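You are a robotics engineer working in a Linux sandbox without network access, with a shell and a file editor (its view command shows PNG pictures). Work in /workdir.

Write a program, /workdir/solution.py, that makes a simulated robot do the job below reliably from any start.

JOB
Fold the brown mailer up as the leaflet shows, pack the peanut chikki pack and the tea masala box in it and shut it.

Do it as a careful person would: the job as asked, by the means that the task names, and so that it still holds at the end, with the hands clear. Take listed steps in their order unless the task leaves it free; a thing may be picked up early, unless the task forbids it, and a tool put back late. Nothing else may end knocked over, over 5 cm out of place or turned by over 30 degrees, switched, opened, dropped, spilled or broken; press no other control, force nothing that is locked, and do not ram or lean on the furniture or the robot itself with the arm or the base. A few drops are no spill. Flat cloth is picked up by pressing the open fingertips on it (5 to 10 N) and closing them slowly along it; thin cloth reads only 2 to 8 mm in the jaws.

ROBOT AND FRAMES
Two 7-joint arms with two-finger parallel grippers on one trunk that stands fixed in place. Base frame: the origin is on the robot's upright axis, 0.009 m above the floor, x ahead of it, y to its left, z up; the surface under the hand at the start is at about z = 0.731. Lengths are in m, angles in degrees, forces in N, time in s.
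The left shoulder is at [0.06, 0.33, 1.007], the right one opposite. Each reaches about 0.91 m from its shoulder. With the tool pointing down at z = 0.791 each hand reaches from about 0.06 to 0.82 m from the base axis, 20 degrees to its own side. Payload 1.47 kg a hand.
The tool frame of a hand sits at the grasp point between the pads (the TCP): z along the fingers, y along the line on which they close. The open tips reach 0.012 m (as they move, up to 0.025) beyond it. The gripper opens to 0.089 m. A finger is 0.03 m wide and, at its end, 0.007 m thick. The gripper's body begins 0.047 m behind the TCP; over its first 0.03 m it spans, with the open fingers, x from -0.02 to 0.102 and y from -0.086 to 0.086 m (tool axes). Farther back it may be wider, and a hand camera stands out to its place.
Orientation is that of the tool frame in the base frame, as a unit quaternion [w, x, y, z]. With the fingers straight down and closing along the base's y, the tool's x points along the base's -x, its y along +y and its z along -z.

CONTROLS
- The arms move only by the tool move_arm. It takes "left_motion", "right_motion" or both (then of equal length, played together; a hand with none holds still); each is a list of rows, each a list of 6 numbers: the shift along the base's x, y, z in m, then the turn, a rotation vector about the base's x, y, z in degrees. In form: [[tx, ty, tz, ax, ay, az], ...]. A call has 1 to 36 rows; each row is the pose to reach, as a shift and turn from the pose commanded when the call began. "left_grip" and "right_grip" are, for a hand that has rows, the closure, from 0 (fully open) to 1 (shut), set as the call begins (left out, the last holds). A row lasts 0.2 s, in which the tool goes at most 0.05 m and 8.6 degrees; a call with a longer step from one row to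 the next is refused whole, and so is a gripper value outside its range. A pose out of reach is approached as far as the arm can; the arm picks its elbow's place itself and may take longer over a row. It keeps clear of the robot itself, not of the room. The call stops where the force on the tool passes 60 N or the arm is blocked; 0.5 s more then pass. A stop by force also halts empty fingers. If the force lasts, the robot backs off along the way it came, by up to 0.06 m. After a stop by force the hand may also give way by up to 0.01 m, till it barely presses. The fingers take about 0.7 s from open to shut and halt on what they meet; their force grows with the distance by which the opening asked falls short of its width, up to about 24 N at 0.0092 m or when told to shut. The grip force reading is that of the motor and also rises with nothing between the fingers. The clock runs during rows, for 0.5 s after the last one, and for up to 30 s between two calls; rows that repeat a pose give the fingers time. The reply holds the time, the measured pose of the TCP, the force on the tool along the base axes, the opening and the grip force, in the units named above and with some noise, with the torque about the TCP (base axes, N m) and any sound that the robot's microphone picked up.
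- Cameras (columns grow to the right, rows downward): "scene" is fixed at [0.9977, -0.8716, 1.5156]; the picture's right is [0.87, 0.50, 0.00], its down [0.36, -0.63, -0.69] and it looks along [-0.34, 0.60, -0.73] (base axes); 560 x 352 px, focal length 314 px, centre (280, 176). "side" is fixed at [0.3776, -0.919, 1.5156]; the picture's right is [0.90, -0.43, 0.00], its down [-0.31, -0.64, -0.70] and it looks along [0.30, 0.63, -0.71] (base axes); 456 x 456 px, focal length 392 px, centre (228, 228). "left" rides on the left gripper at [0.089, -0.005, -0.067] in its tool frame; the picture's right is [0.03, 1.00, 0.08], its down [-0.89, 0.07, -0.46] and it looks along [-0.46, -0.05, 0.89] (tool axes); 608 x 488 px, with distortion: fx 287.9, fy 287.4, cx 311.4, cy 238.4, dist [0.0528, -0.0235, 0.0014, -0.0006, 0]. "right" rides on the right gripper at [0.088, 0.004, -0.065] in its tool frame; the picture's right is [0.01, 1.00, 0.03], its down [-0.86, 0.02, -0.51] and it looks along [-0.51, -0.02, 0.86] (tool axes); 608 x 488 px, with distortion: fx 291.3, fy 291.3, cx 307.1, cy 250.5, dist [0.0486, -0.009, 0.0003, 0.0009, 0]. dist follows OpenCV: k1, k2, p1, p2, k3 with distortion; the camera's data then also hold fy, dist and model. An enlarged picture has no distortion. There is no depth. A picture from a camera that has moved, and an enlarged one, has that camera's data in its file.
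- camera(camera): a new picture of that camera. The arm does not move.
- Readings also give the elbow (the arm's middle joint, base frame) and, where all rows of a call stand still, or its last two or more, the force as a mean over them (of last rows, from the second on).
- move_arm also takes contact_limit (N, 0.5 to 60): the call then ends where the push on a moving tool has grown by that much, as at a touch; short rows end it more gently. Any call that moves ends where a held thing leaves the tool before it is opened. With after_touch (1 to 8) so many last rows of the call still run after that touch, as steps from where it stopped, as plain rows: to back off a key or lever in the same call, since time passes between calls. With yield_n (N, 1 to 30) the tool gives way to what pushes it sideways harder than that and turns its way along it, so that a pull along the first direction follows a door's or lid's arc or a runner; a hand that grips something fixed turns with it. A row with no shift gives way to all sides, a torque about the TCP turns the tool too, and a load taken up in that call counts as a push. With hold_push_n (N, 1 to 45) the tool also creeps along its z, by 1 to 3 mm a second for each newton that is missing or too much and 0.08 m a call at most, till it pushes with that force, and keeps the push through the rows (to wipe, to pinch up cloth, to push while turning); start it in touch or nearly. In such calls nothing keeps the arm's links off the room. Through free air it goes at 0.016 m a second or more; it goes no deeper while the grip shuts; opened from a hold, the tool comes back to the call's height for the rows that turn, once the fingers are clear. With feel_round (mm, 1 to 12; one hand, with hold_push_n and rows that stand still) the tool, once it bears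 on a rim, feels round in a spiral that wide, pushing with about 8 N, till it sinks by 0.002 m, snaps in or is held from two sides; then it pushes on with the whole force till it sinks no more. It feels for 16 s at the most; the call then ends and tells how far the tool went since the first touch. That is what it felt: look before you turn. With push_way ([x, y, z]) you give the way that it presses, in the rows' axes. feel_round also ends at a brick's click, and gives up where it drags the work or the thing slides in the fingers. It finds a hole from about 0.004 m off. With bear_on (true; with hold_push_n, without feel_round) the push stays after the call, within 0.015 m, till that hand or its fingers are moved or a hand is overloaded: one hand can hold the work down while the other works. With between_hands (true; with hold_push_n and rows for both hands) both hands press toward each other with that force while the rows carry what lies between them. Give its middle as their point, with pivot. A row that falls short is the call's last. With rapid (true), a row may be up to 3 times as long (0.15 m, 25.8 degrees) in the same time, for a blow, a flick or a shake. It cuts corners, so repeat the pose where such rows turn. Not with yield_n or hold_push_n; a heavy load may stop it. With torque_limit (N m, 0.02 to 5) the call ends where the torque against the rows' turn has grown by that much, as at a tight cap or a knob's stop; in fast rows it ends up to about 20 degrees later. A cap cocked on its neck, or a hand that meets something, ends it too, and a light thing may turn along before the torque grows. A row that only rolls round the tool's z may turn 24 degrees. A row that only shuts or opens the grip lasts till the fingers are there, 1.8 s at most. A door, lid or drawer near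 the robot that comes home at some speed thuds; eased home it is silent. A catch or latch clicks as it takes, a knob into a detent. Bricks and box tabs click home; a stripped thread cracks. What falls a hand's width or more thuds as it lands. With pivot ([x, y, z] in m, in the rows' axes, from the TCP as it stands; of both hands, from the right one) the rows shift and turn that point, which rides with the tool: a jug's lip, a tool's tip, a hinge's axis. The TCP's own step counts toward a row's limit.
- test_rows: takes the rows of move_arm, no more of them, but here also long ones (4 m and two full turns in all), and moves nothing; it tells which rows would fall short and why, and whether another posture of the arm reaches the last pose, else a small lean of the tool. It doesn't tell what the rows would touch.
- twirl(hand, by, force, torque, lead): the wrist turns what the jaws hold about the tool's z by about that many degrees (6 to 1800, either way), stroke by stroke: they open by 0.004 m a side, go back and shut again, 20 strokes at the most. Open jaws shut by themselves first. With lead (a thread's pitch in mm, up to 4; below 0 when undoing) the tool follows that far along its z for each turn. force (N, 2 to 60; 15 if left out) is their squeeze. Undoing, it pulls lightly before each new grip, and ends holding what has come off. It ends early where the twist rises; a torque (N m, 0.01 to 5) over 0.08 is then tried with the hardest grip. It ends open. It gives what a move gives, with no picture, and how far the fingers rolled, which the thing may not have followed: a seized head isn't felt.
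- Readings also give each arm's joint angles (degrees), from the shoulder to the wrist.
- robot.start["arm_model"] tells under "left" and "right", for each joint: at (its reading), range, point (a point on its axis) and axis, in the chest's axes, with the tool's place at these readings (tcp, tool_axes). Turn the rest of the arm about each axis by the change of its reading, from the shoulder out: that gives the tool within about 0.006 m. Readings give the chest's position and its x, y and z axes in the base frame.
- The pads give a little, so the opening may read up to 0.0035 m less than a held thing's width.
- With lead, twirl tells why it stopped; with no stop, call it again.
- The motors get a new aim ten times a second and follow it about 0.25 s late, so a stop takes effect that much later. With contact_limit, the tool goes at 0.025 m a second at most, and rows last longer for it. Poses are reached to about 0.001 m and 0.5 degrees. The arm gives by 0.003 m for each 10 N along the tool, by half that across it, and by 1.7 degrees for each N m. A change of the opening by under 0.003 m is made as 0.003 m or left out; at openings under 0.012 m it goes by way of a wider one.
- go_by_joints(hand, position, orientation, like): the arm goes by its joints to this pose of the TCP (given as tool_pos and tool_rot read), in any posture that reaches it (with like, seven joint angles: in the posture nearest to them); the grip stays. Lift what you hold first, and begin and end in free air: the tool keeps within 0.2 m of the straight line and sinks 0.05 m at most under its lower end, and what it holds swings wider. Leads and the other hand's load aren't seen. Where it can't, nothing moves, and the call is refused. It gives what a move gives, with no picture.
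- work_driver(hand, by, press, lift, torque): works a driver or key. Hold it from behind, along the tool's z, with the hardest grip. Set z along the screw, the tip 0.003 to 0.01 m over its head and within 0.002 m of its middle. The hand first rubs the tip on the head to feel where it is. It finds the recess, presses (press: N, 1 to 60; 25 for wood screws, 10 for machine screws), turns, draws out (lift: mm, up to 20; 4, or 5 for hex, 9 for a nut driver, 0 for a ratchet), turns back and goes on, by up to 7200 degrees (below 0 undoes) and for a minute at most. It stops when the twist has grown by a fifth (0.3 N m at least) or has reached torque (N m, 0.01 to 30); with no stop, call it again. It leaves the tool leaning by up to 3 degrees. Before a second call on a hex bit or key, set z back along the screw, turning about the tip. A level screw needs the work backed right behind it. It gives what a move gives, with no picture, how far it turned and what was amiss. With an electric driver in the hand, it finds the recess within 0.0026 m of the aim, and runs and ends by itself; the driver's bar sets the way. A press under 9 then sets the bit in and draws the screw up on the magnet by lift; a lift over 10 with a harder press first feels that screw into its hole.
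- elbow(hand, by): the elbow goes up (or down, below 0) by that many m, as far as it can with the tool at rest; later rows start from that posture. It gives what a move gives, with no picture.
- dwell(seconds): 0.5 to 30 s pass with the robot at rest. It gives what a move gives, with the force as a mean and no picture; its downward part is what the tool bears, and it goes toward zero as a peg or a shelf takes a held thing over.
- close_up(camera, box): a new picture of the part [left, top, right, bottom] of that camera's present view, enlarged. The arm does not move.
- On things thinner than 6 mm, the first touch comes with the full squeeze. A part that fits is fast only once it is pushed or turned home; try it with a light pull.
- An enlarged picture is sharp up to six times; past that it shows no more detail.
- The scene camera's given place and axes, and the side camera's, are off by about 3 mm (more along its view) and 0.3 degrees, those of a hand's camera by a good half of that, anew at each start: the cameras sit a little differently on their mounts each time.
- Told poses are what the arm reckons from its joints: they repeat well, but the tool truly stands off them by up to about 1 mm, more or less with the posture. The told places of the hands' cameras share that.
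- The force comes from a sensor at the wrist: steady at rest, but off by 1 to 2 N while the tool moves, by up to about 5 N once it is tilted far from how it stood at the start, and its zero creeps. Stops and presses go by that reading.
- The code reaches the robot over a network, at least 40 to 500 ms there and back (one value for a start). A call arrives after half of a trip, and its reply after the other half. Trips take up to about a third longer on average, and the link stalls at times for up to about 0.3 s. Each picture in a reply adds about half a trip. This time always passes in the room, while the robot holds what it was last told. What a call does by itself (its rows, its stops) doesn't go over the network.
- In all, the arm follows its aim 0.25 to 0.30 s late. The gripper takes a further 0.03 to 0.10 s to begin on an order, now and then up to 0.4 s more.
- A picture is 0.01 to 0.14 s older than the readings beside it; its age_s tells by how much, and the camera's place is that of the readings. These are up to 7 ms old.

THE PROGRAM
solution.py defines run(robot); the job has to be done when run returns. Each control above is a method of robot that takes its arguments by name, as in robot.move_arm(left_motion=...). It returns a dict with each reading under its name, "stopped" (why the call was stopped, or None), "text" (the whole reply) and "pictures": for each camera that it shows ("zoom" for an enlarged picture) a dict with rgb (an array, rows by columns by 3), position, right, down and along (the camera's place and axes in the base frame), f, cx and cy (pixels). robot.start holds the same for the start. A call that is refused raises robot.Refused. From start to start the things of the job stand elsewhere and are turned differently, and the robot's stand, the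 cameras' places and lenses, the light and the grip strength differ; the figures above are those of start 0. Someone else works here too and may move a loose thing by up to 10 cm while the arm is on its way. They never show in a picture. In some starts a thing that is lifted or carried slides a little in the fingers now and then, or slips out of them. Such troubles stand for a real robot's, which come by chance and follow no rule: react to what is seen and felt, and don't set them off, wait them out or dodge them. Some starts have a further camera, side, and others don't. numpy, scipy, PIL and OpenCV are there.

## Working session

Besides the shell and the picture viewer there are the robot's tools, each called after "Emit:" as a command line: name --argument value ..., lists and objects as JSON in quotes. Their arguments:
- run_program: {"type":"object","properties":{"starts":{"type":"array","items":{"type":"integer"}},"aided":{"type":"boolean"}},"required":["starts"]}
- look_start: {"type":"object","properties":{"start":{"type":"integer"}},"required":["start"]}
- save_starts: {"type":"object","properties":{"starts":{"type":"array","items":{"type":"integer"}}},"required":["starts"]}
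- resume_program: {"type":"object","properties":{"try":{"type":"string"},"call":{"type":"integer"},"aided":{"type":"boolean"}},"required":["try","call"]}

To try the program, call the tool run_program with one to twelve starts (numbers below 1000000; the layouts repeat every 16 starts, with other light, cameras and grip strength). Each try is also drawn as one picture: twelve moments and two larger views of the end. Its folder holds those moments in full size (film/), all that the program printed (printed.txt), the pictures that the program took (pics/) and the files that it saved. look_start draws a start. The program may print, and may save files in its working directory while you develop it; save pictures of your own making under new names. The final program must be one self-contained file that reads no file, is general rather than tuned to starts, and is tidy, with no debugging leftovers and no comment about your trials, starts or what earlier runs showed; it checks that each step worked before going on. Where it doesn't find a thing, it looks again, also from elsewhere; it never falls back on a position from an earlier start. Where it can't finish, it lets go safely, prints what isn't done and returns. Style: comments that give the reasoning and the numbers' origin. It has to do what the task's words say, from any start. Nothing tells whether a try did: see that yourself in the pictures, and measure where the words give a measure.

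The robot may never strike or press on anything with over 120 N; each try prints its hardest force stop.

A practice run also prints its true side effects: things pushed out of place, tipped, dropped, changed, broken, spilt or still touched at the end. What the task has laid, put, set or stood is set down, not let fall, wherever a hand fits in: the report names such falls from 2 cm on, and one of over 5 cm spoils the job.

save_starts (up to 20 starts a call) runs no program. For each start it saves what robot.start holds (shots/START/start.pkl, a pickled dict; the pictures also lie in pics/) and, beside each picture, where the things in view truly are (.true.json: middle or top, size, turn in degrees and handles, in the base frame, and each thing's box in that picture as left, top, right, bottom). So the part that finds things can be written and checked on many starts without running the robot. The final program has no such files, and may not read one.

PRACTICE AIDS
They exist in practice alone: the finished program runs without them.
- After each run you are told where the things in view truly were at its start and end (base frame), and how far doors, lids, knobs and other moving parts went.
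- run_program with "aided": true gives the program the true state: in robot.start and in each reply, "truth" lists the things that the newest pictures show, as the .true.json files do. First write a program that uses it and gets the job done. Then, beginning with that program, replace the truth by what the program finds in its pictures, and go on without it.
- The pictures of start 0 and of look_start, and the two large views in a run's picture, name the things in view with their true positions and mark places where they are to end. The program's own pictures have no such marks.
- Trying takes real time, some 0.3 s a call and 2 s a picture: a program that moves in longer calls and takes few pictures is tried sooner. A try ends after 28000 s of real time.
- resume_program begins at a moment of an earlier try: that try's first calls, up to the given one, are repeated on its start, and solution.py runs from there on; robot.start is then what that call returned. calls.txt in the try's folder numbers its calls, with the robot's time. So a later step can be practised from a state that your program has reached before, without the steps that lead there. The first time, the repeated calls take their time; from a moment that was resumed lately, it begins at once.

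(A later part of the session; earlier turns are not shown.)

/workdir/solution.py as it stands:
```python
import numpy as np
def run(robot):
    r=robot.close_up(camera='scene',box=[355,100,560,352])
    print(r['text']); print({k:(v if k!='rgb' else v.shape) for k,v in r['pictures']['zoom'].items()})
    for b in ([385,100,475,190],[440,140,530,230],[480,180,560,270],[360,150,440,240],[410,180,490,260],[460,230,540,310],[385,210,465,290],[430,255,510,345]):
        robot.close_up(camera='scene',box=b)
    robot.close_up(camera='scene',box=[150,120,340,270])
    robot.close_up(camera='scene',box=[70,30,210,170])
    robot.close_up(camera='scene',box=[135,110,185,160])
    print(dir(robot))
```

Emit:
run_program --starts '[2]' --aided true

```text
start 2: the program ran to its end; ended at 3 s after 12 calls; force stops 0; side effects: none; picture: runs/002_start2/film.png
truly, at the start (base frame, m): brown mailer middle [0.557, 0.119, 0.751], turned -94.0 degrees; peanut chikki pack middle [0.634, -0.141, 0.759], turned -95.0 degrees; brown mailer inside top [0.561, 0.119, 0.753], turned -94.0 degrees; tea masala box middle [0.699, 0.386, 0.76], turned -72.0 degrees; brown mailer right front ear middle [0.464, 0.012, 0.751], turned to -0.0 degrees (shut 90.0, open 0.0); brown mailer right inner wall middle [0.542, -0.074, 0.751], turned to 0.0 degrees (shut 90.0, open 0.0); brown mailer right wall top middle [0.545, -0.04, 0.751], turned to 0.0 degrees (shut 90.0, open 0.0); brown mailer right outer wall middle [0.547, -0.005, 0.751], turned to -0.0 degrees (shut 90.0, open 0.0); brown mailer front wall middle [0.472, 0.126, 0.751], turned to -0.0 degrees (shut 90.0, open 0.0); brown mailer right back ear middle [0.632, 0.0, 0.751], turned to 0.0 degrees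 (shut 90.0, open 0.0); brown mailer left front ear middle [0.481, 0.239, 0.751], turned to -0.0 degrees (shut 90.0, open 0.0); brown mailer left inner wall middle [0.571, 0.313, 0.751], turned to 0.0 degrees (shut 90.0, open 0.0); brown mailer left wall top middle [0.568, 0.279, 0.751], turned to 0.0 degrees (shut 90.0, open 0.0); brown mailer left outer wall middle [0.566, 0.244, 0.751], turned to -0.0 degrees (shut 90.0, open 0.0); brown mailer back wall middle [0.642, 0.113, 0.751], turned to -0.0 degrees (shut 90.0, open 0.0); brown mailer right lid wing middle [0.718, 0.002, 0.751], turned to 0.0 degrees (shut 90.0, open 0.0)
truly, at the end (base frame, m): brown mailer middle [0.557, 0.119, 0.751], turned -94.0 degrees; peanut chikki pack middle [0.634, -0.141, 0.759], turned -95.0 degrees; brown mailer inside top [0.561, 0.119, 0.753], turned -94.0 degrees; tea masala box middle [0.699, 0.386, 0.76], turned -72.0 degrees; brown mailer right front ear middle [0.464, 0.012, 0.751], turned to -0.0 degrees (shut 90.0, open 0.0); brown mailer right inner wall middle [0.542, -0.074, 0.751], turned to 0.0 degrees (shut 90.0, open 0.0); brown mailer right wall top middle [0.545, -0.04, 0.751], turned to 0.0 degrees (shut 90.0, open 0.0); brown mailer right outer wall middle [0.547, -0.005, 0.751], turned to -0.0 degrees (shut 90.0, open 0.0); brown mailer front wall middle [0.472, 0.126, 0.751], turned to -0.0 degrees (shut 90.0, open 0.0); brown mailer right back ear middle [0.632, 0.0, 0.751], turned to 0.0 degrees (shut 90.0, open 0.0); brown mailer left front ear middle [0.481, 0.239, 0.751], turned to -0.0 degrees (shut 90.0, open 0.0); brown mailer left inner wall middle [0.571, 0.313, 0.751], turned to 0.0 degrees (shut 90.0, open 0.0); brown mailer left wall top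 middle [0.568, 0.279, 0.751], turned to 0.0 degrees (shut 90.0, open 0.0); brown mailer left outer wall middle [0.566, 0.244, 0.751], turned to -0.0 degrees (shut 90.0, open 0.0); brown mailer back wall middle [0.642, 0.113, 0.751], turned to -0.0 degrees (shut 90.0, open 0.0); brown mailer right lid wing middle [0.718, 0.002, 0.751], turned to 0.0 degrees (shut 90.0, open 0.0)
truly, parts that move: brown mailer right front ear turns from 90 (shut) to 0 (open) degrees: -0 at the start, -0 to -0 on the way, -0 at the end; brown mailer right inner wall turns from 90 (shut) to 0 (open) degrees: 0 at the start, 0 to 0 on the way, 0 at the end; brown mailer right wall top turns from 90 (shut) to 0 (open) degrees: 0 at the start, 0 to 0 on the way, 0 at the end; brown mailer right outer wall turns from 90 (shut) to 0 (open) degrees: -0 at the start, -0 to -0 on the way, -0 at the end; brown mailer front wall turns from 90 (shut) to 0 (open) degrees: -0 at the start, -0 to -0 on the way, -0 at the end; brown mailer right back ear turns from 90 (shut) to 0 (open) degrees: 0 at the start, 0 to 0 on the way, 0 at the end; brown mailer left front ear turns from 90 (shut) to 0 (open) degrees: -0 at the start, -0 to -0 on the way, -0 at the end; brown mailer left inner wall turns from 90 (shut) to 0 (open) degrees: 0 at the start, 0 to 0 on the way, 0 at the end
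1.40 times; it has an f, cx and cy of its own
{'position': array([ 0.4693, -0.8079,  1.467 ]), 'right': array([ 0.96  , -0.2802,  0.    ]), 'down': array([-0.1639, -0.5616, -0.811 ]), 'along': array([ 0.2272,  0.7785, -0.5851]), 'f': 625.8, 'cx': 168.9, 'cy': 106.2, 'age_s': 0.087, 'rgb': (352, 560, 3)}
['Refused', '__class__', '__copy__', '__deepcopy__', '__delattr__', '__dict__', '__dir__', '__doc__', '__eq__', '__firstlineno__', '__format__', '__ge__', '__getattr__', '__getattribute__', '__getstate__', '__gt__', '__hash__', '__init__', '__init_subclass__', '__le__', '__lt__', '__module__', '__ne__', '__new__', '__reduce__', '__reduce_ex__', '__repr__', '__setattr__', '__sizeof__', '__static_attributes__', '__str__', '__subclasshook__', '__weakref__', '_answer', '_n', 'start']
```

```bash
cd /workdir; ls -R runs/002_start2 | head -80; cat runs/002_start2/calls.txt; python3 -c "
from PIL import Image
import glob,numpy as np
fs=sorted(glob.glob('runs/002_start2/pics/*zoom*.png'))
print(fs)
ims=[np.array(Image.open(f).convert('RGB')) for f in fs]
print([i.shape for i in ims])
g=np.vstack([np.hstack(ims[i*3:i*3+3]) for i in range(4)])
Image.fromarray(g).save('dev/a.png')
"
```

```text
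runs/002_start2:
calls.txt
film
film.png
pics
printed.txt
solution.py

runs/002_start2/film:
00_0s.png
01_0s.png
02_0s.png
03_0s.png
04_0s.png
05_0s.png
06_3s.png
07_3s.png
08_3s.png
09_3s.png
10_3s.png
11_3s.png

runs/002_start2/pics:
000_left.json
000_left.png
000_right.json
000_right.png
000_scene.json
000_scene.png
000_side.json
000_side.png
001_zoom.json
001_zoom.png
002_zoom.json
002_zoom.png
003_zoom.json
003_zoom.png
004_zoom.json
004_zoom.png
005_zoom.json
005_zoom.png
006_zoom.json
006_zoom.png
007_zoom.json
007_zoom.png
008_zoom.json
008_zoom.png
009_zoom.json
009_zoom.png
010_zoom.json
010_zoom.png
011_zoom.json
011_zoom.png
012_zoom.json
012_zoom.png
1 0.1 s close_up
2 0.3 s close_up
3 0.6 s close_up
4 0.8 s close_up
5 1.0 s close_up
6 1.2 s close_up
7 1.5 s close_up
8 1.7 s close_up
9 1.9 s close_up
10 2.1 s close_up
11 2.4 s close_up
12 2.6 s close_up
['runs/002_start2/pics/001_zoom.png', 'runs/002_start2/pics/002_zoom.png', 'runs/002_start2/pics/003_zoom.png', 'runs/002_start2/pics/004_zoom.png', 'runs/002_start2/pics/005_zoom.png', 'runs/002_start2/pics/006_zoom.png', 'runs/002_start2/pics/007_zoom.png', 'runs/002_start2/pics/008_zoom.png', 'runs/002_start2/pics/009_zoom.png', 'runs/002_start2/pics/010_zoom.png', 'runs/002_start2/pics/011_zoom.png', 'runs/002_start2/pics/012_zoom.png']
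[(352, 560, 3), (352, 560, 3), (352, 560, 3), (352, 560, 3), (352, 560, 3), (352, 560, 3), (352, 560, 3), (352, 560, 3), (352, 560, 3), (352, 560, 3), (352, 560, 3), (352, 560, 3)]
```

View /workdir/dev/a.png

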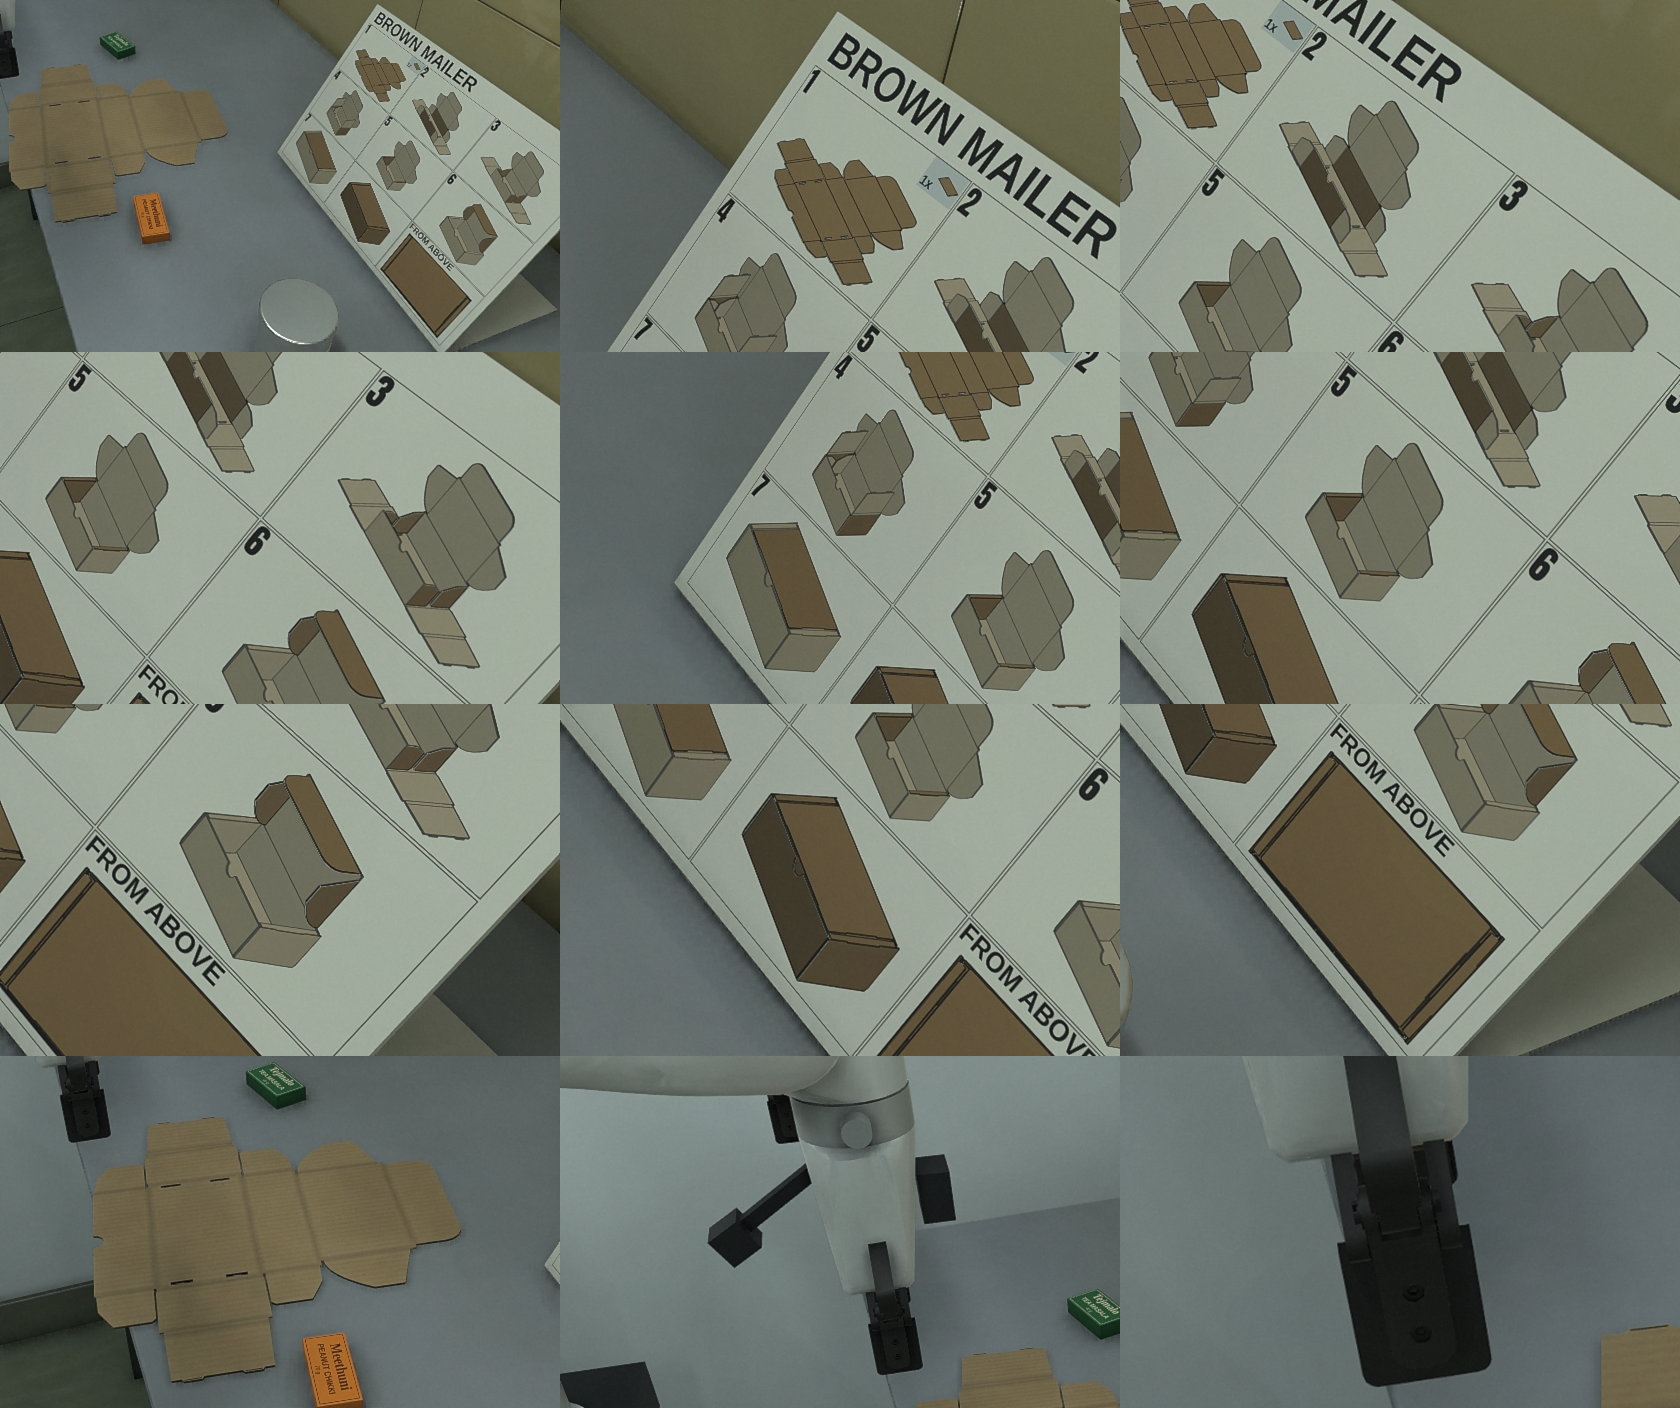

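```bash
cd /workdir; cat > dev/lib0.py <<'EOF'
import time, pickle
import numpy as np
from scipy.spatial.transform import Rotation as Rot, Slerp

def quat_R(q): return Rot.from_quat([q[1],q[2],q[3],q[0]]).as_matrix()
def R_quat(R):
    q=Rot.from_matrix(R).as_quat(); return [float(q[3]),float(q[0]),float(q[1]),float(q[2])]
def rot(axis,deg):
    a=np.asarray(axis,float); return Rot.from_rotvec(a/np.linalg.norm(a)*np.radians(deg)).as_matrix()
DOWN=np.diag([-1.,1,-1])
X,Y,Z=np.eye(3)
class Arms:
    def __init__(s,robot):
        s.robot=robot; s.last=robot.start
        s.cmd={h:s.pose(h) for h in ('left','right')}
    def pose(s,h): return np.array(s.last[h+'_tool_pos']),quat_R(s.last[h+'_tool_rot'])
    def go(s,step=0.04,astep=7,left_grip=None,right_grip=None,opts={},**tg):
        n=1
        for h,(p,R) in tg.items():
            p0,R0=s.cmd[h]
            n=max(n,int(np.ceil(np.linalg.norm(np.array(p)-p0)/step)),int(np.ceil(np.degrees(Rot.from_matrix(R@R0.T).magnitude())/astep)))
        kw=dict(opts)
        assert n<=36
        for h,(p,R) in tg.items():
            p0,R0=s.cmd[h]; rv=np.degrees(Rot.from_matrix(R@R0.T).as_rotvec())
            kw[h+'_motion']=[[float(x) for x in np.r_[(np.array(p)-p0)*k/n,rv*k/n]] for k in range(1,n+1)]
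            s.cmd[h]=(np.array(p,float),R)
        if left_grip is not None: kw['left_grip']=left_grip
        if right_grip is not None: kw['right_grip']=right_grip
        t=time.time()
        s.last=s.robot.move_arm(**kw)
        print('move',n,'rows real %.2f'%(time.time()-t),'t',s.last['time_s'],s.last['stopped'])
        return s.last
def project(cam,P):
    d=np.asarray(P,float)-cam['position']
    return np.array([cam['cx']+cam['f']*(d@cam['right'])/(d@cam['along']),cam['cy']+cam['f']*(d@cam['down'])/(d@cam['along'])])
EOF
cat > dev/exp.py <<'EOF'
def run(robot):
    A=Arms(robot)
    cam=robot.start['pictures']['scene']
    # hand camera straight down over the blank
    R=rot(Y,28)@DOWN
    r=A.go(left=([0.58,0.12,1.06],R),right=([0.45,-0.45,1.1],DOWN))
    print(r['text']); print(r.keys(), list(r['pictures'].keys()), type(r['pictures']))
    r=robot.camera(camera='left'); print(r['text']); print(r.keys()); print(r.get('truth'))
    for y in (60,160,260):
        for x in (100,230,360):
            robot.close_up(camera='left',box=[x,y,x+160,y+128])
    # gripper against the scene camera
    P=cam['position']+0.55*cam['along']
    print(P)
    def zoom(half):
        c=project(cam,A.cmd['right'][0]-A.cmd['right'][1][:,2]*half[1])
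        robot.close_up(camera='scene',box=[int(c[0]-half[0]*1.59),int(c[1]-half[0]),int(c[0]+half[0]*1.59),int(c[1]+half[0])])
    z=cam['down']; 
    for yax in (cam['along'],-cam['right']):
        R=np.column_stack([np.cross(yax,z),yax,z]); R=Rot.from_matrix(R).as_matrix()
        r=A.go(right=(P,R),right_grip=0); print(r['right_tool_pos'],r['right_tool_rot'],R_quat(R),r['right_opening'])
        zoom((150,0.02)); zoom((100,0.09)); zoom((50,0.03))
        for g in (0.5,1):
            r=A.go(right=(P,R),right_grip=g); print(r['right_opening'])
            zoom((50,0.03))
        zoom((29,0.0))
EOF
cat dev/lib0.py dev/exp.py > solution.py
```

```text
(no output)
```

Emit:
run_program --starts '[2]' --aided true

```text
start 2: the program ran to its end; ended at 19 s after 29 calls; force stops 0; side effects: none; picture: runs/003_start2/film.png
truly, at the start (base frame, m): brown mailer middle [0.557, 0.119, 0.751], turned -94.0 degrees; peanut chikki pack middle [0.634, -0.141, 0.759], turned -95.0 degrees; brown mailer inside top [0.561, 0.119, 0.753], turned -94.0 degrees; tea masala box middle [0.699, 0.386, 0.76], turned -72.0 degrees; brown mailer right front ear middle [0.464, 0.012, 0.751], turned to -0.0 degrees (shut 90.0, open 0.0); brown mailer right inner wall middle [0.542, -0.074, 0.751], turned to 0.0 degrees (shut 90.0, open 0.0); brown mailer right wall top middle [0.545, -0.04, 0.751], turned to 0.0 degrees (shut 90.0, open 0.0); brown mailer right outer wall middle [0.547, -0.005, 0.751], turned to -0.0 degrees (shut 90.0, open 0.0); brown mailer front wall middle [0.472, 0.126, 0.751], turned to -0.0 degrees (shut 90.0, open 0.0); brown mailer right back ear middle [0.632, 0.0, 0.751], turned to 0.0 degrees (shut 90.0, open 0.0);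 brown mailer left front ear middle [0.481, 0.239, 0.751], turned to -0.0 degrees (shut 90.0, open 0.0); brown mailer left inner wall middle [0.571, 0.313, 0.751], turned to 0.0 degrees (shut 90.0, open 0.0); brown mailer left wall top middle [0.568, 0.279, 0.751], turned to 0.0 degrees (shut 90.0, open 0.0); brown mailer left outer wall middle [0.566, 0.244, 0.751], turned to -0.0 degrees (shut 90.0, open 0.0); brown mailer back wall middle [0.642, 0.113, 0.751], turned to -0.0 degrees (shut 90.0, open 0.0); brown mailer right lid wing middle [0.718, 0.002, 0.751], turned to 0.0 degrees (shut 90.0, open 0.0)
truly, at the end (base frame, m): brown mailer middle [0.557, 0.119, 0.751], turned -94.0 degrees; peanut chikki pack middle [0.634, -0.141, 0.759], turned -95.0 degrees; brown mailer inside top [0.561, 0.119, 0.753], turned -94.0 degrees; tea masala box middle [0.699, 0.386, 0.76], turned -72.0 degrees; brown mailer front wall middle [0.472, 0.126, 0.751], turned to -0.0 degrees (shut 90.0, open 0.0); brown mailer back wall middle [0.642, 0.113, 0.751], turned to -0.0 degrees (shut 90.0, open 0.0); brown mailer left outer wall middle [0.566, 0.244, 0.751], turned to -0.0 degrees (shut 90.0, open 0.0); brown mailer left front ear middle [0.481, 0.239, 0.751], turned to -0.0 degrees (shut 90.0, open 0.0); brown mailer left back ear middle [0.649, 0.226, 0.751], turned to 0.0 degrees (shut 90.0, open 0.0); brown mailer left wall top middle [0.568, 0.279, 0.751], turned to 0.0 degrees (shut 90.0, open 0.0); brown mailer right outer wall middle [0.547, -0.005, 0.751], turned to -0.0 degrees (shut 90.0, open 0.0); brown mailer right front ear middle [0.464, 0.012, 0.751], turned to -0.0 degrees (shut 90.0, open 0.0); brown mailer right back ear middle [0.632, 0.0, 0.751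], turned to 0.0 degrees (shut 90.0, open 0.0); brown mailer left inner wall middle [0.571, 0.313, 0.751], turned to 0.0 degrees (shut 90.0, open 0.0); brown mailer lid middle [0.726, 0.107, 0.751], turned to -0.0 degrees (shut 90.0, open 0.0); brown mailer right wall top middle [0.545, -0.04, 0.751], turned to 0.0 degrees (shut 90.0, open 0.0)
truly, parts that move: brown mailer right front ear turns from 90 (shut) to 0 (open) degrees: -0 at the start, -0 to -0 on the way, -0 at the end; brown mailer right inner wall turns from 90 (shut) to 0 (open) degrees: 0 at the start, 0 to 0 on the way, 0 at the end; brown mailer right wall top turns from 90 (shut) to 0 (open) degrees: 0 at the start, 0 to 0 on the way, 0 at the end; brown mailer right outer wall turns from 90 (shut) to 0 (open) degrees: -0 at the start, -0 to -0 on the way, -0 at the end; brown mailer front wall turns from 90 (shut) to 0 (open) degrees: -0 at the start, -0 to -0 on the way, -0 at the end; brown mailer right back ear turns from 90 (shut) to 0 (open) degrees: 0 at the start, 0 to 0 on the way, 0 at the end; brown mailer left front ear turns from 90 (shut) to 0 (open) degrees: -0 at the start, -0 to -0 on the way, -0 at the end; brown mailer left inner wall turns from 90 (shut) to 0 (open) degrees: 0 at the start, 0 to 0 on the way, 0 at the end
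 [0.563, 0.212, 0.751], 'now': -0.0, 'shut_open': [90.0, 0.0]}, {'name': 'brown mailer left front ear', 'centre': [0.481, 0.239, 0.751], 'handles': [[0.486, 0.257, 0.751]], 'moves': 'turns', 'axis': [1.0, -0.07, 0.0], 'pivot': [0.477, 0.215, 0.751], 'now': -0.0, 'shut_open': [90.0, 0.0]}, {'name': 'brown mailer left back ear', 'centre': [0.649, 0.226, 0.751], 'handles': [[0.646, 0.245, 0.751]], 'moves': 'turns', 'axis': [1.0, -0.07, 0.0], 'pivot': [0.649, 0.202, 0.751], 'now': 0.0, 'shut_open': [90.0, 0.0]}, {'name': 'brown mailer left wall top', 'centre': [0.568, 0.279, 0.751], 'moves': 'turns', 'axis': [1.0, -0.07, 0.0], 'pivot': [0.568, 0.275, 0.751], 'now': 0.0, 'shut_open': [90.0, 0.0]}, {'name': 'brown mailer right outer wall', 'centre': [0.547, -0.005, 0.751], 'moves': 'turns', 'axis': [-1.0, 0.07, 0.0], 'pivot': [0.55, 0.026, 0.751], 'now': -0.0, 'shut_open': [90.0, 0.0]}, {'name': 'brown mailer right front ear', 'centre': [0.464, 0.012, 0.751], 'handles': [[0.467, -0.006, 0.751]], 'moves': 'turns', 'axis': [-1.0, 0.07, 0.0], 'pivot': [0.464, 0.036, 0.751], 'now': -0.0, 'shut_open': [90.0, 0.0]}, {'name': 'brown mailer right back ear', 'centre': [0.632, 0.0, 0.751], 'handles': [[0.627, -0.018, 0.751]], 'moves': 'turns', 'axis': [-1.0, 0.07, 0.0], 'pivot': [0.636, 0.023, 0.751], 'now': 0.0, 'shut_open': [90.0, 0.0]}, {'name': 'brown mailer left inner wall', 'centre': [0.571, 0.313, 0.751], 'handles': [[0.573, 0.336, 0.751]], 'moves': 'turns', 'axis': [1.0, -0.07, 0.0], 'pivot': [0.569, 0.282, 0.751], 'now': 0.0, 'shut_open': [90.0, 0.0]}, {'name': 'brown mailer lid', 'centre': [0.726, 0.107, 0.751], 'moves': 'turns', 'axis': [-0.07, -1.0, 0.0], 'pivot': [0.673, 0.111, 0.751], 'now': -0.0, 'shut_open': [90.0, 0.0]}, {'name': 'brown mailer right wall top', 'centre':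 [0.545, -0.04, 0.751], 'moves': 'turns', 'axis': [-1.0, 0.07, 0.0], 'pivot': [0.545, -0.037, 0.751], 'now': 0.0, 'shut_open': [90.0, 0.0]}]
[ 0.59426  -0.379725  1.145195]
move 6 rows real 1.54 t 8.3 None
[0.5946, -0.3438, 1.1401] [-0.042, 0.134, 0.943, -0.302] [-0.04350070966892232, 0.13464971460631286, 0.9419995575329468, -0.30432544458600713] 0.0887
move 1 rows real 0.80 t 10.3 None
0.0445
move 1 rows real 0.82 t 11.8 None
0.0
move 13 rows real 1.66 t 15.1 None
[0.5949, -0.3447, 1.1389] [-0.123, -0.119, 0.945, -0.279] [-0.24593659251156813, -0.5708758629757137, 0.7613179713912381, -0.1844204109426685] 0.0887
move 1 rows real 0.68 t 17.1 None
0.0447
move 1 rows real 0.79 t 18.6 None
0.0
```

```bash
cd /workdir; d=$(ls -d runs/* | tail -1); cat $d/printed.txt | cut -c1-1500; ls $d/pics | grep png | tr '\n' ' '
```

```text
move 11 rows real 2.05 t 3.4 None
time_s: 3.4
left_tool_pos: [0.5572, 0.1457, 1.0608]
left_tool_rot: [-0.21, 0.001, 0.978, 0.001]
left_ft_force: [0.3, -0.1, -0.1]
left_wrist_torque: [0.03, 0.05, -0.02]
left_opening: 0.0887
left_grasp_force: 0.0
left_joint angles: [-140.5, -67.1, 67.4, 38.5, 89.7, 145.9, 175.1]
left_elbow: [0.293, 0.201, 1.1399]
left hand out of reach, approached as far as the arm can: row 10 (row 10: joint 7 at its end (1 is at the shoulder); short by 0.009 m and 1.0 degrees)
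right_tool_pos: [0.451, -0.4136, 1.0942]
right_tool_rot: [0.0, 0.0, 1.0, 0.0]
right_ft_force: [0.0, 0.5, 0.3]
right_wrist_torque: [-0.08, 0.02, 0.0]
right_opening: 0.0887
right_grasp_force: 0.0
right_joint angles: [48.4, -24.9, -47.6, 110.9, -18.1, 86.6, -175.3]
right_elbow: [0.028, -0.4239, 1.288]
left joints allow a turn about the tool's z of: [350.0, 0.0]
right joints allow a turn about the tool's z of: [360.0, -40.0]
chest position: [0.0001, 0.0001, 1.0069]
chest axes: [[1.0, -0.0001, 0.0], [0.0001, 1.0, 0.0], [0.0, 0.0, 1.0]]
dict_keys(['stopped', 'text', 'time_s', 'left_tool_pos', 'left_tool_rot', 'left_ft_force', 'left_wrist_torque', 'left_opening', 'left_grasp_force', 'left_joint angles', 'left_elbow', 'left hand out of reach, approached as far as the arm can', 'right_tool_pos', 'right_tool_rot', 'right_ft_force', 'right_wrist_torque', 'right_opening', 'right_grasp_force', 'right_joint angles', 'right_elbow', "left joints allow a turn about the tool's z of", "right joints allow a turn about the tool's z of", 'chest position', 'chest axes', 'truth', 'pictures']) [] <class 'dict'>
taken
dict_keys(['stopped', 'text', 'taken', 'truth', 'pictures'])
[{'name': 'brown mailer', 'centre': [0.557, 0.119, 0.751], 'size': [0.186, 0.108, 0.003], 'yaw': -94.0, 'tilt': 0, 'foot_top_z': [0.75, 0.753]}, {'name': 'peanut chikki pack', 'centre': [0.634, -0.141, 0.759], 'size': [0.088, 0.041, 0.018], 'yaw': -95.0, 'tilt': 0, 'foot_top_z': [0.75, 0.768]}, {'name': 'brown mailer inside', 'top': [0.561, 0.119, 0.753], 'size': [0.142, 0.081], 'yaw': -94.0}, {'name': 'tea masala box', 'centre': [0.699, 0.386, 0.76], 'size': [0.081, 0.045, 0.02], 'yaw': -72.0, 'tilt': 0, 'foot_top_z': [0.75, 0.77]}, {'name': 'brown mailer front wall', 'centre': [0.472, 0.126, 0.751], 'moves': 'turns', 'axis':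 [0.07, 1.0, 0.0], 'pivot': [0.503, 0.123, 0.751], 'now': -0.0, 'shut_open': [90.0, 0.0]}, {'name': 'brown mailer back wall', 'centre': [0.642, 0.113, 0.751], 'moves': 'turns', 'axis': [-0.07, -1.0, 0.0], 'pivot': [0.61, 0.115, 0.751], 'now': -0.0, 'shut_open': [90.0, 0.0]}, {'name': 'brown mailer left outer wall', 'centre': [0.566, 0.244, 0.751], 'moves': 'turns', 'axis': [1.0, -0.07, 0.0], 'pivot': [0.563, 0.212, 0.751], 'now': -0.0, 'shut_open': [90.0, 0.0]}, {'name': 'brown mailer left front ear', 'centre': [0.481, 0.239, 0.751], 'handles': [[0.486, 0.257, 0.751]], 'moves': 'turns', 'axis': [1.0, -0.07, 0.0], 'pivot': [0.477, 0.215, 0.751], 'now': -0.0, 'shut_open': [90.0, 0.0]}, {'name': 'brown mailer left back ear', 'centre': [0.649, 0.226, 0.751], 'handles': [[0.646, 0.245, 0.751]], 'moves': 'turns', 'axis': [1.0, -0.07, 0.0], 'pivot': [0.649, 0.2
[ 0.59426  -0.379725  1.145195]
move 6 rows real 1.54 t 8.3 None
[0.5946, -0.3438, 1.1401] [-0.042, 0.134, 0.943, -0.302] [-0.04350070966892232, 0.13464971460631286, 0.9419995575329468, -0.30432544458600713] 0.0887
move 1 rows real 0.80 t 10.3 None
0.0445
move 1 rows real 0.82 t 11.8 None
0.0
move 13 rows real 1.66 t 15.1 None
[0.5949, -0.3447, 1.1389] [-0.123, -0.119, 0.945, -0.279] [-0.24593659251156813, -0.5708758629757137, 0.7613179713912381, -0.1844204109426685] 0.0887
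move 1 rows real 0.68 t 17.1 None
0.0447
move 1 rows real 0.79 t 18.6 None
0.0
000_left.png 000_right.png 000_scene.png 000_side.png 002_left.png 003_zoom.png 004_zoom.png 005_zoom.png 006_zoom.png 007_zoom.png 008_zoom.png 009_zoom.png 011_zoom.png 012_zoom.png 014_zoom.png 015_zoom.png 016_zoom.png 019_zoom.png 021_zoom.png 022_zoom.png 024_zoom.png 025_zoom.png 027_zoom.png 029_zoom.png 031_zoom.png 032_zoom.png 
```

```bash
cd /workdir; cat > dev/tools.py <<'EOF'
import json,glob,sys,os
import numpy as np, cv2
from PIL import Image
def load(f):
    c=json.load(open(f.replace('.png','.json')))
    for k in ('position','right','down','along'): c[k]=np.array(c[k])
    c['rgb']=np.array(Image.open(f).convert('RGB')); return c
def project(c,P):
    d=np.asarray(P,float)-c['position']; w=d@c['along']; x=d@c['right']/w; y=d@c['down']/w
    if 'dist' in c:
        k1,k2,p1,p2,k3=c['dist']; r2=x*x+y*y; s=1+r2*(k1+r2*(k2+r2*k3))
        x,y=x*s+2*p1*x*y+p2*(r2+2*x*x),y*s+p1*(r2+2*y*y)+2*p2*x*y
    return np.stack([c['cx']+c['f']*x,c['cy']+c.get('fy',c['f'])*y],-1)
def sample(c,P):
    q=project(c,P).astype(np.float32)-0.5
    h,w=c['rgb'].shape[:2]
    ok=(q[...,0]>=0)&(q[...,0]<=w-1)&(q[...,1]>=0)&(q[...,1]<=h-1)
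    return cv2.remap(c['rgb'],q[...,0],q[...,1],cv2.INTER_LINEAR),ok
def sheet(fs,cols,out='dev/a.png',scale=1,gamma=1.0,label=True):
    ims=[np.array(Image.open(f).convert('RGB')) if isinstance(f,str) else f for f in fs]
    h=max(i.shape[0] for i in ims); w=max(i.shape[1] for i in ims); rows=-(-len(ims)//cols)
    g=np.zeros((rows*h,cols*w,3),np.uint8)
    for k,i in enumerate(ims):
        i=(255*(i/255.)**gamma).astype(np.uint8)
        if label and isinstance(fs[k],str): cv2.putText(i,os.path.basename(fs[k])[:-4],(4,16),0,0.55,(255,255,0),1)
        g[k//cols*h:k//cols*h+i.shape[0],k%cols*w:k%cols*w+i.shape[1]]=i
    if scale!=1: g=cv2.resize(g,None,fx=scale,fy=scale,interpolation=cv2.INTER_AREA)
    Image.fromarray(g).save(out)
def last(): return sorted(glob.glob('runs/*'),key=lambda d:int(os.path.basename(d).split('_')[0]))[-1]
EOF
python3 - <<'EOF'
import sys; sys.path.insert(0,'dev')
from tools import *
d=last()
cs=[load(f) for f in sorted(glob.glob(d+'/pics/0*_zoom.png'))[:7]+[d+'/pics/011_zoom.png',d+'/pics/012_zoom.png']]
full=load(d+'/pics/002_left.png')
th=np.radians(-4.26); U=np.array([np.cos(th),np.sin(th),0]); V=np.array([-U[1],U[0],0]); O=np.array([0.5566,0.1193,0.7527])
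s=0.0004
us=np.arange(0.31,-0.13,-s); vs=np.arange(0.24,-0.24,-s)
P=O+us[:,None,None]*U+vs[None,:,None]*V
im,_=sample(full,P)
for c in cs:
    a,ok=sample(c,P); im[ok]=a[ok]
im=np.clip(im*1.3,0,255).astype(np.uint8)
for u in range(-120,301,20):
    r=int(round((0.31-u/1000)/s)); cv2.line(im,(0,r),(12,r),(255,255,0),1); cv2.putText(im,str(u),(14,r+4),0,0.4,(255,255,0),1)
for v in range(-220,221,20):
    r=int(round((0.24-v/1000)/s)); cv2.line(im,(r,0),(r,12),(255,255,0),1); cv2.putText(im,str(v),(r-12,24),0,0.4,(255,255,0),1)
Image.fromarray(im).save('dev/blank.png')
fs=sorted(glob.glob(d+'/pics/0*_zoom.png'))[9:]
sheet(fs,3,gamma=0.6)
EOF
```

```text
(no output)
```

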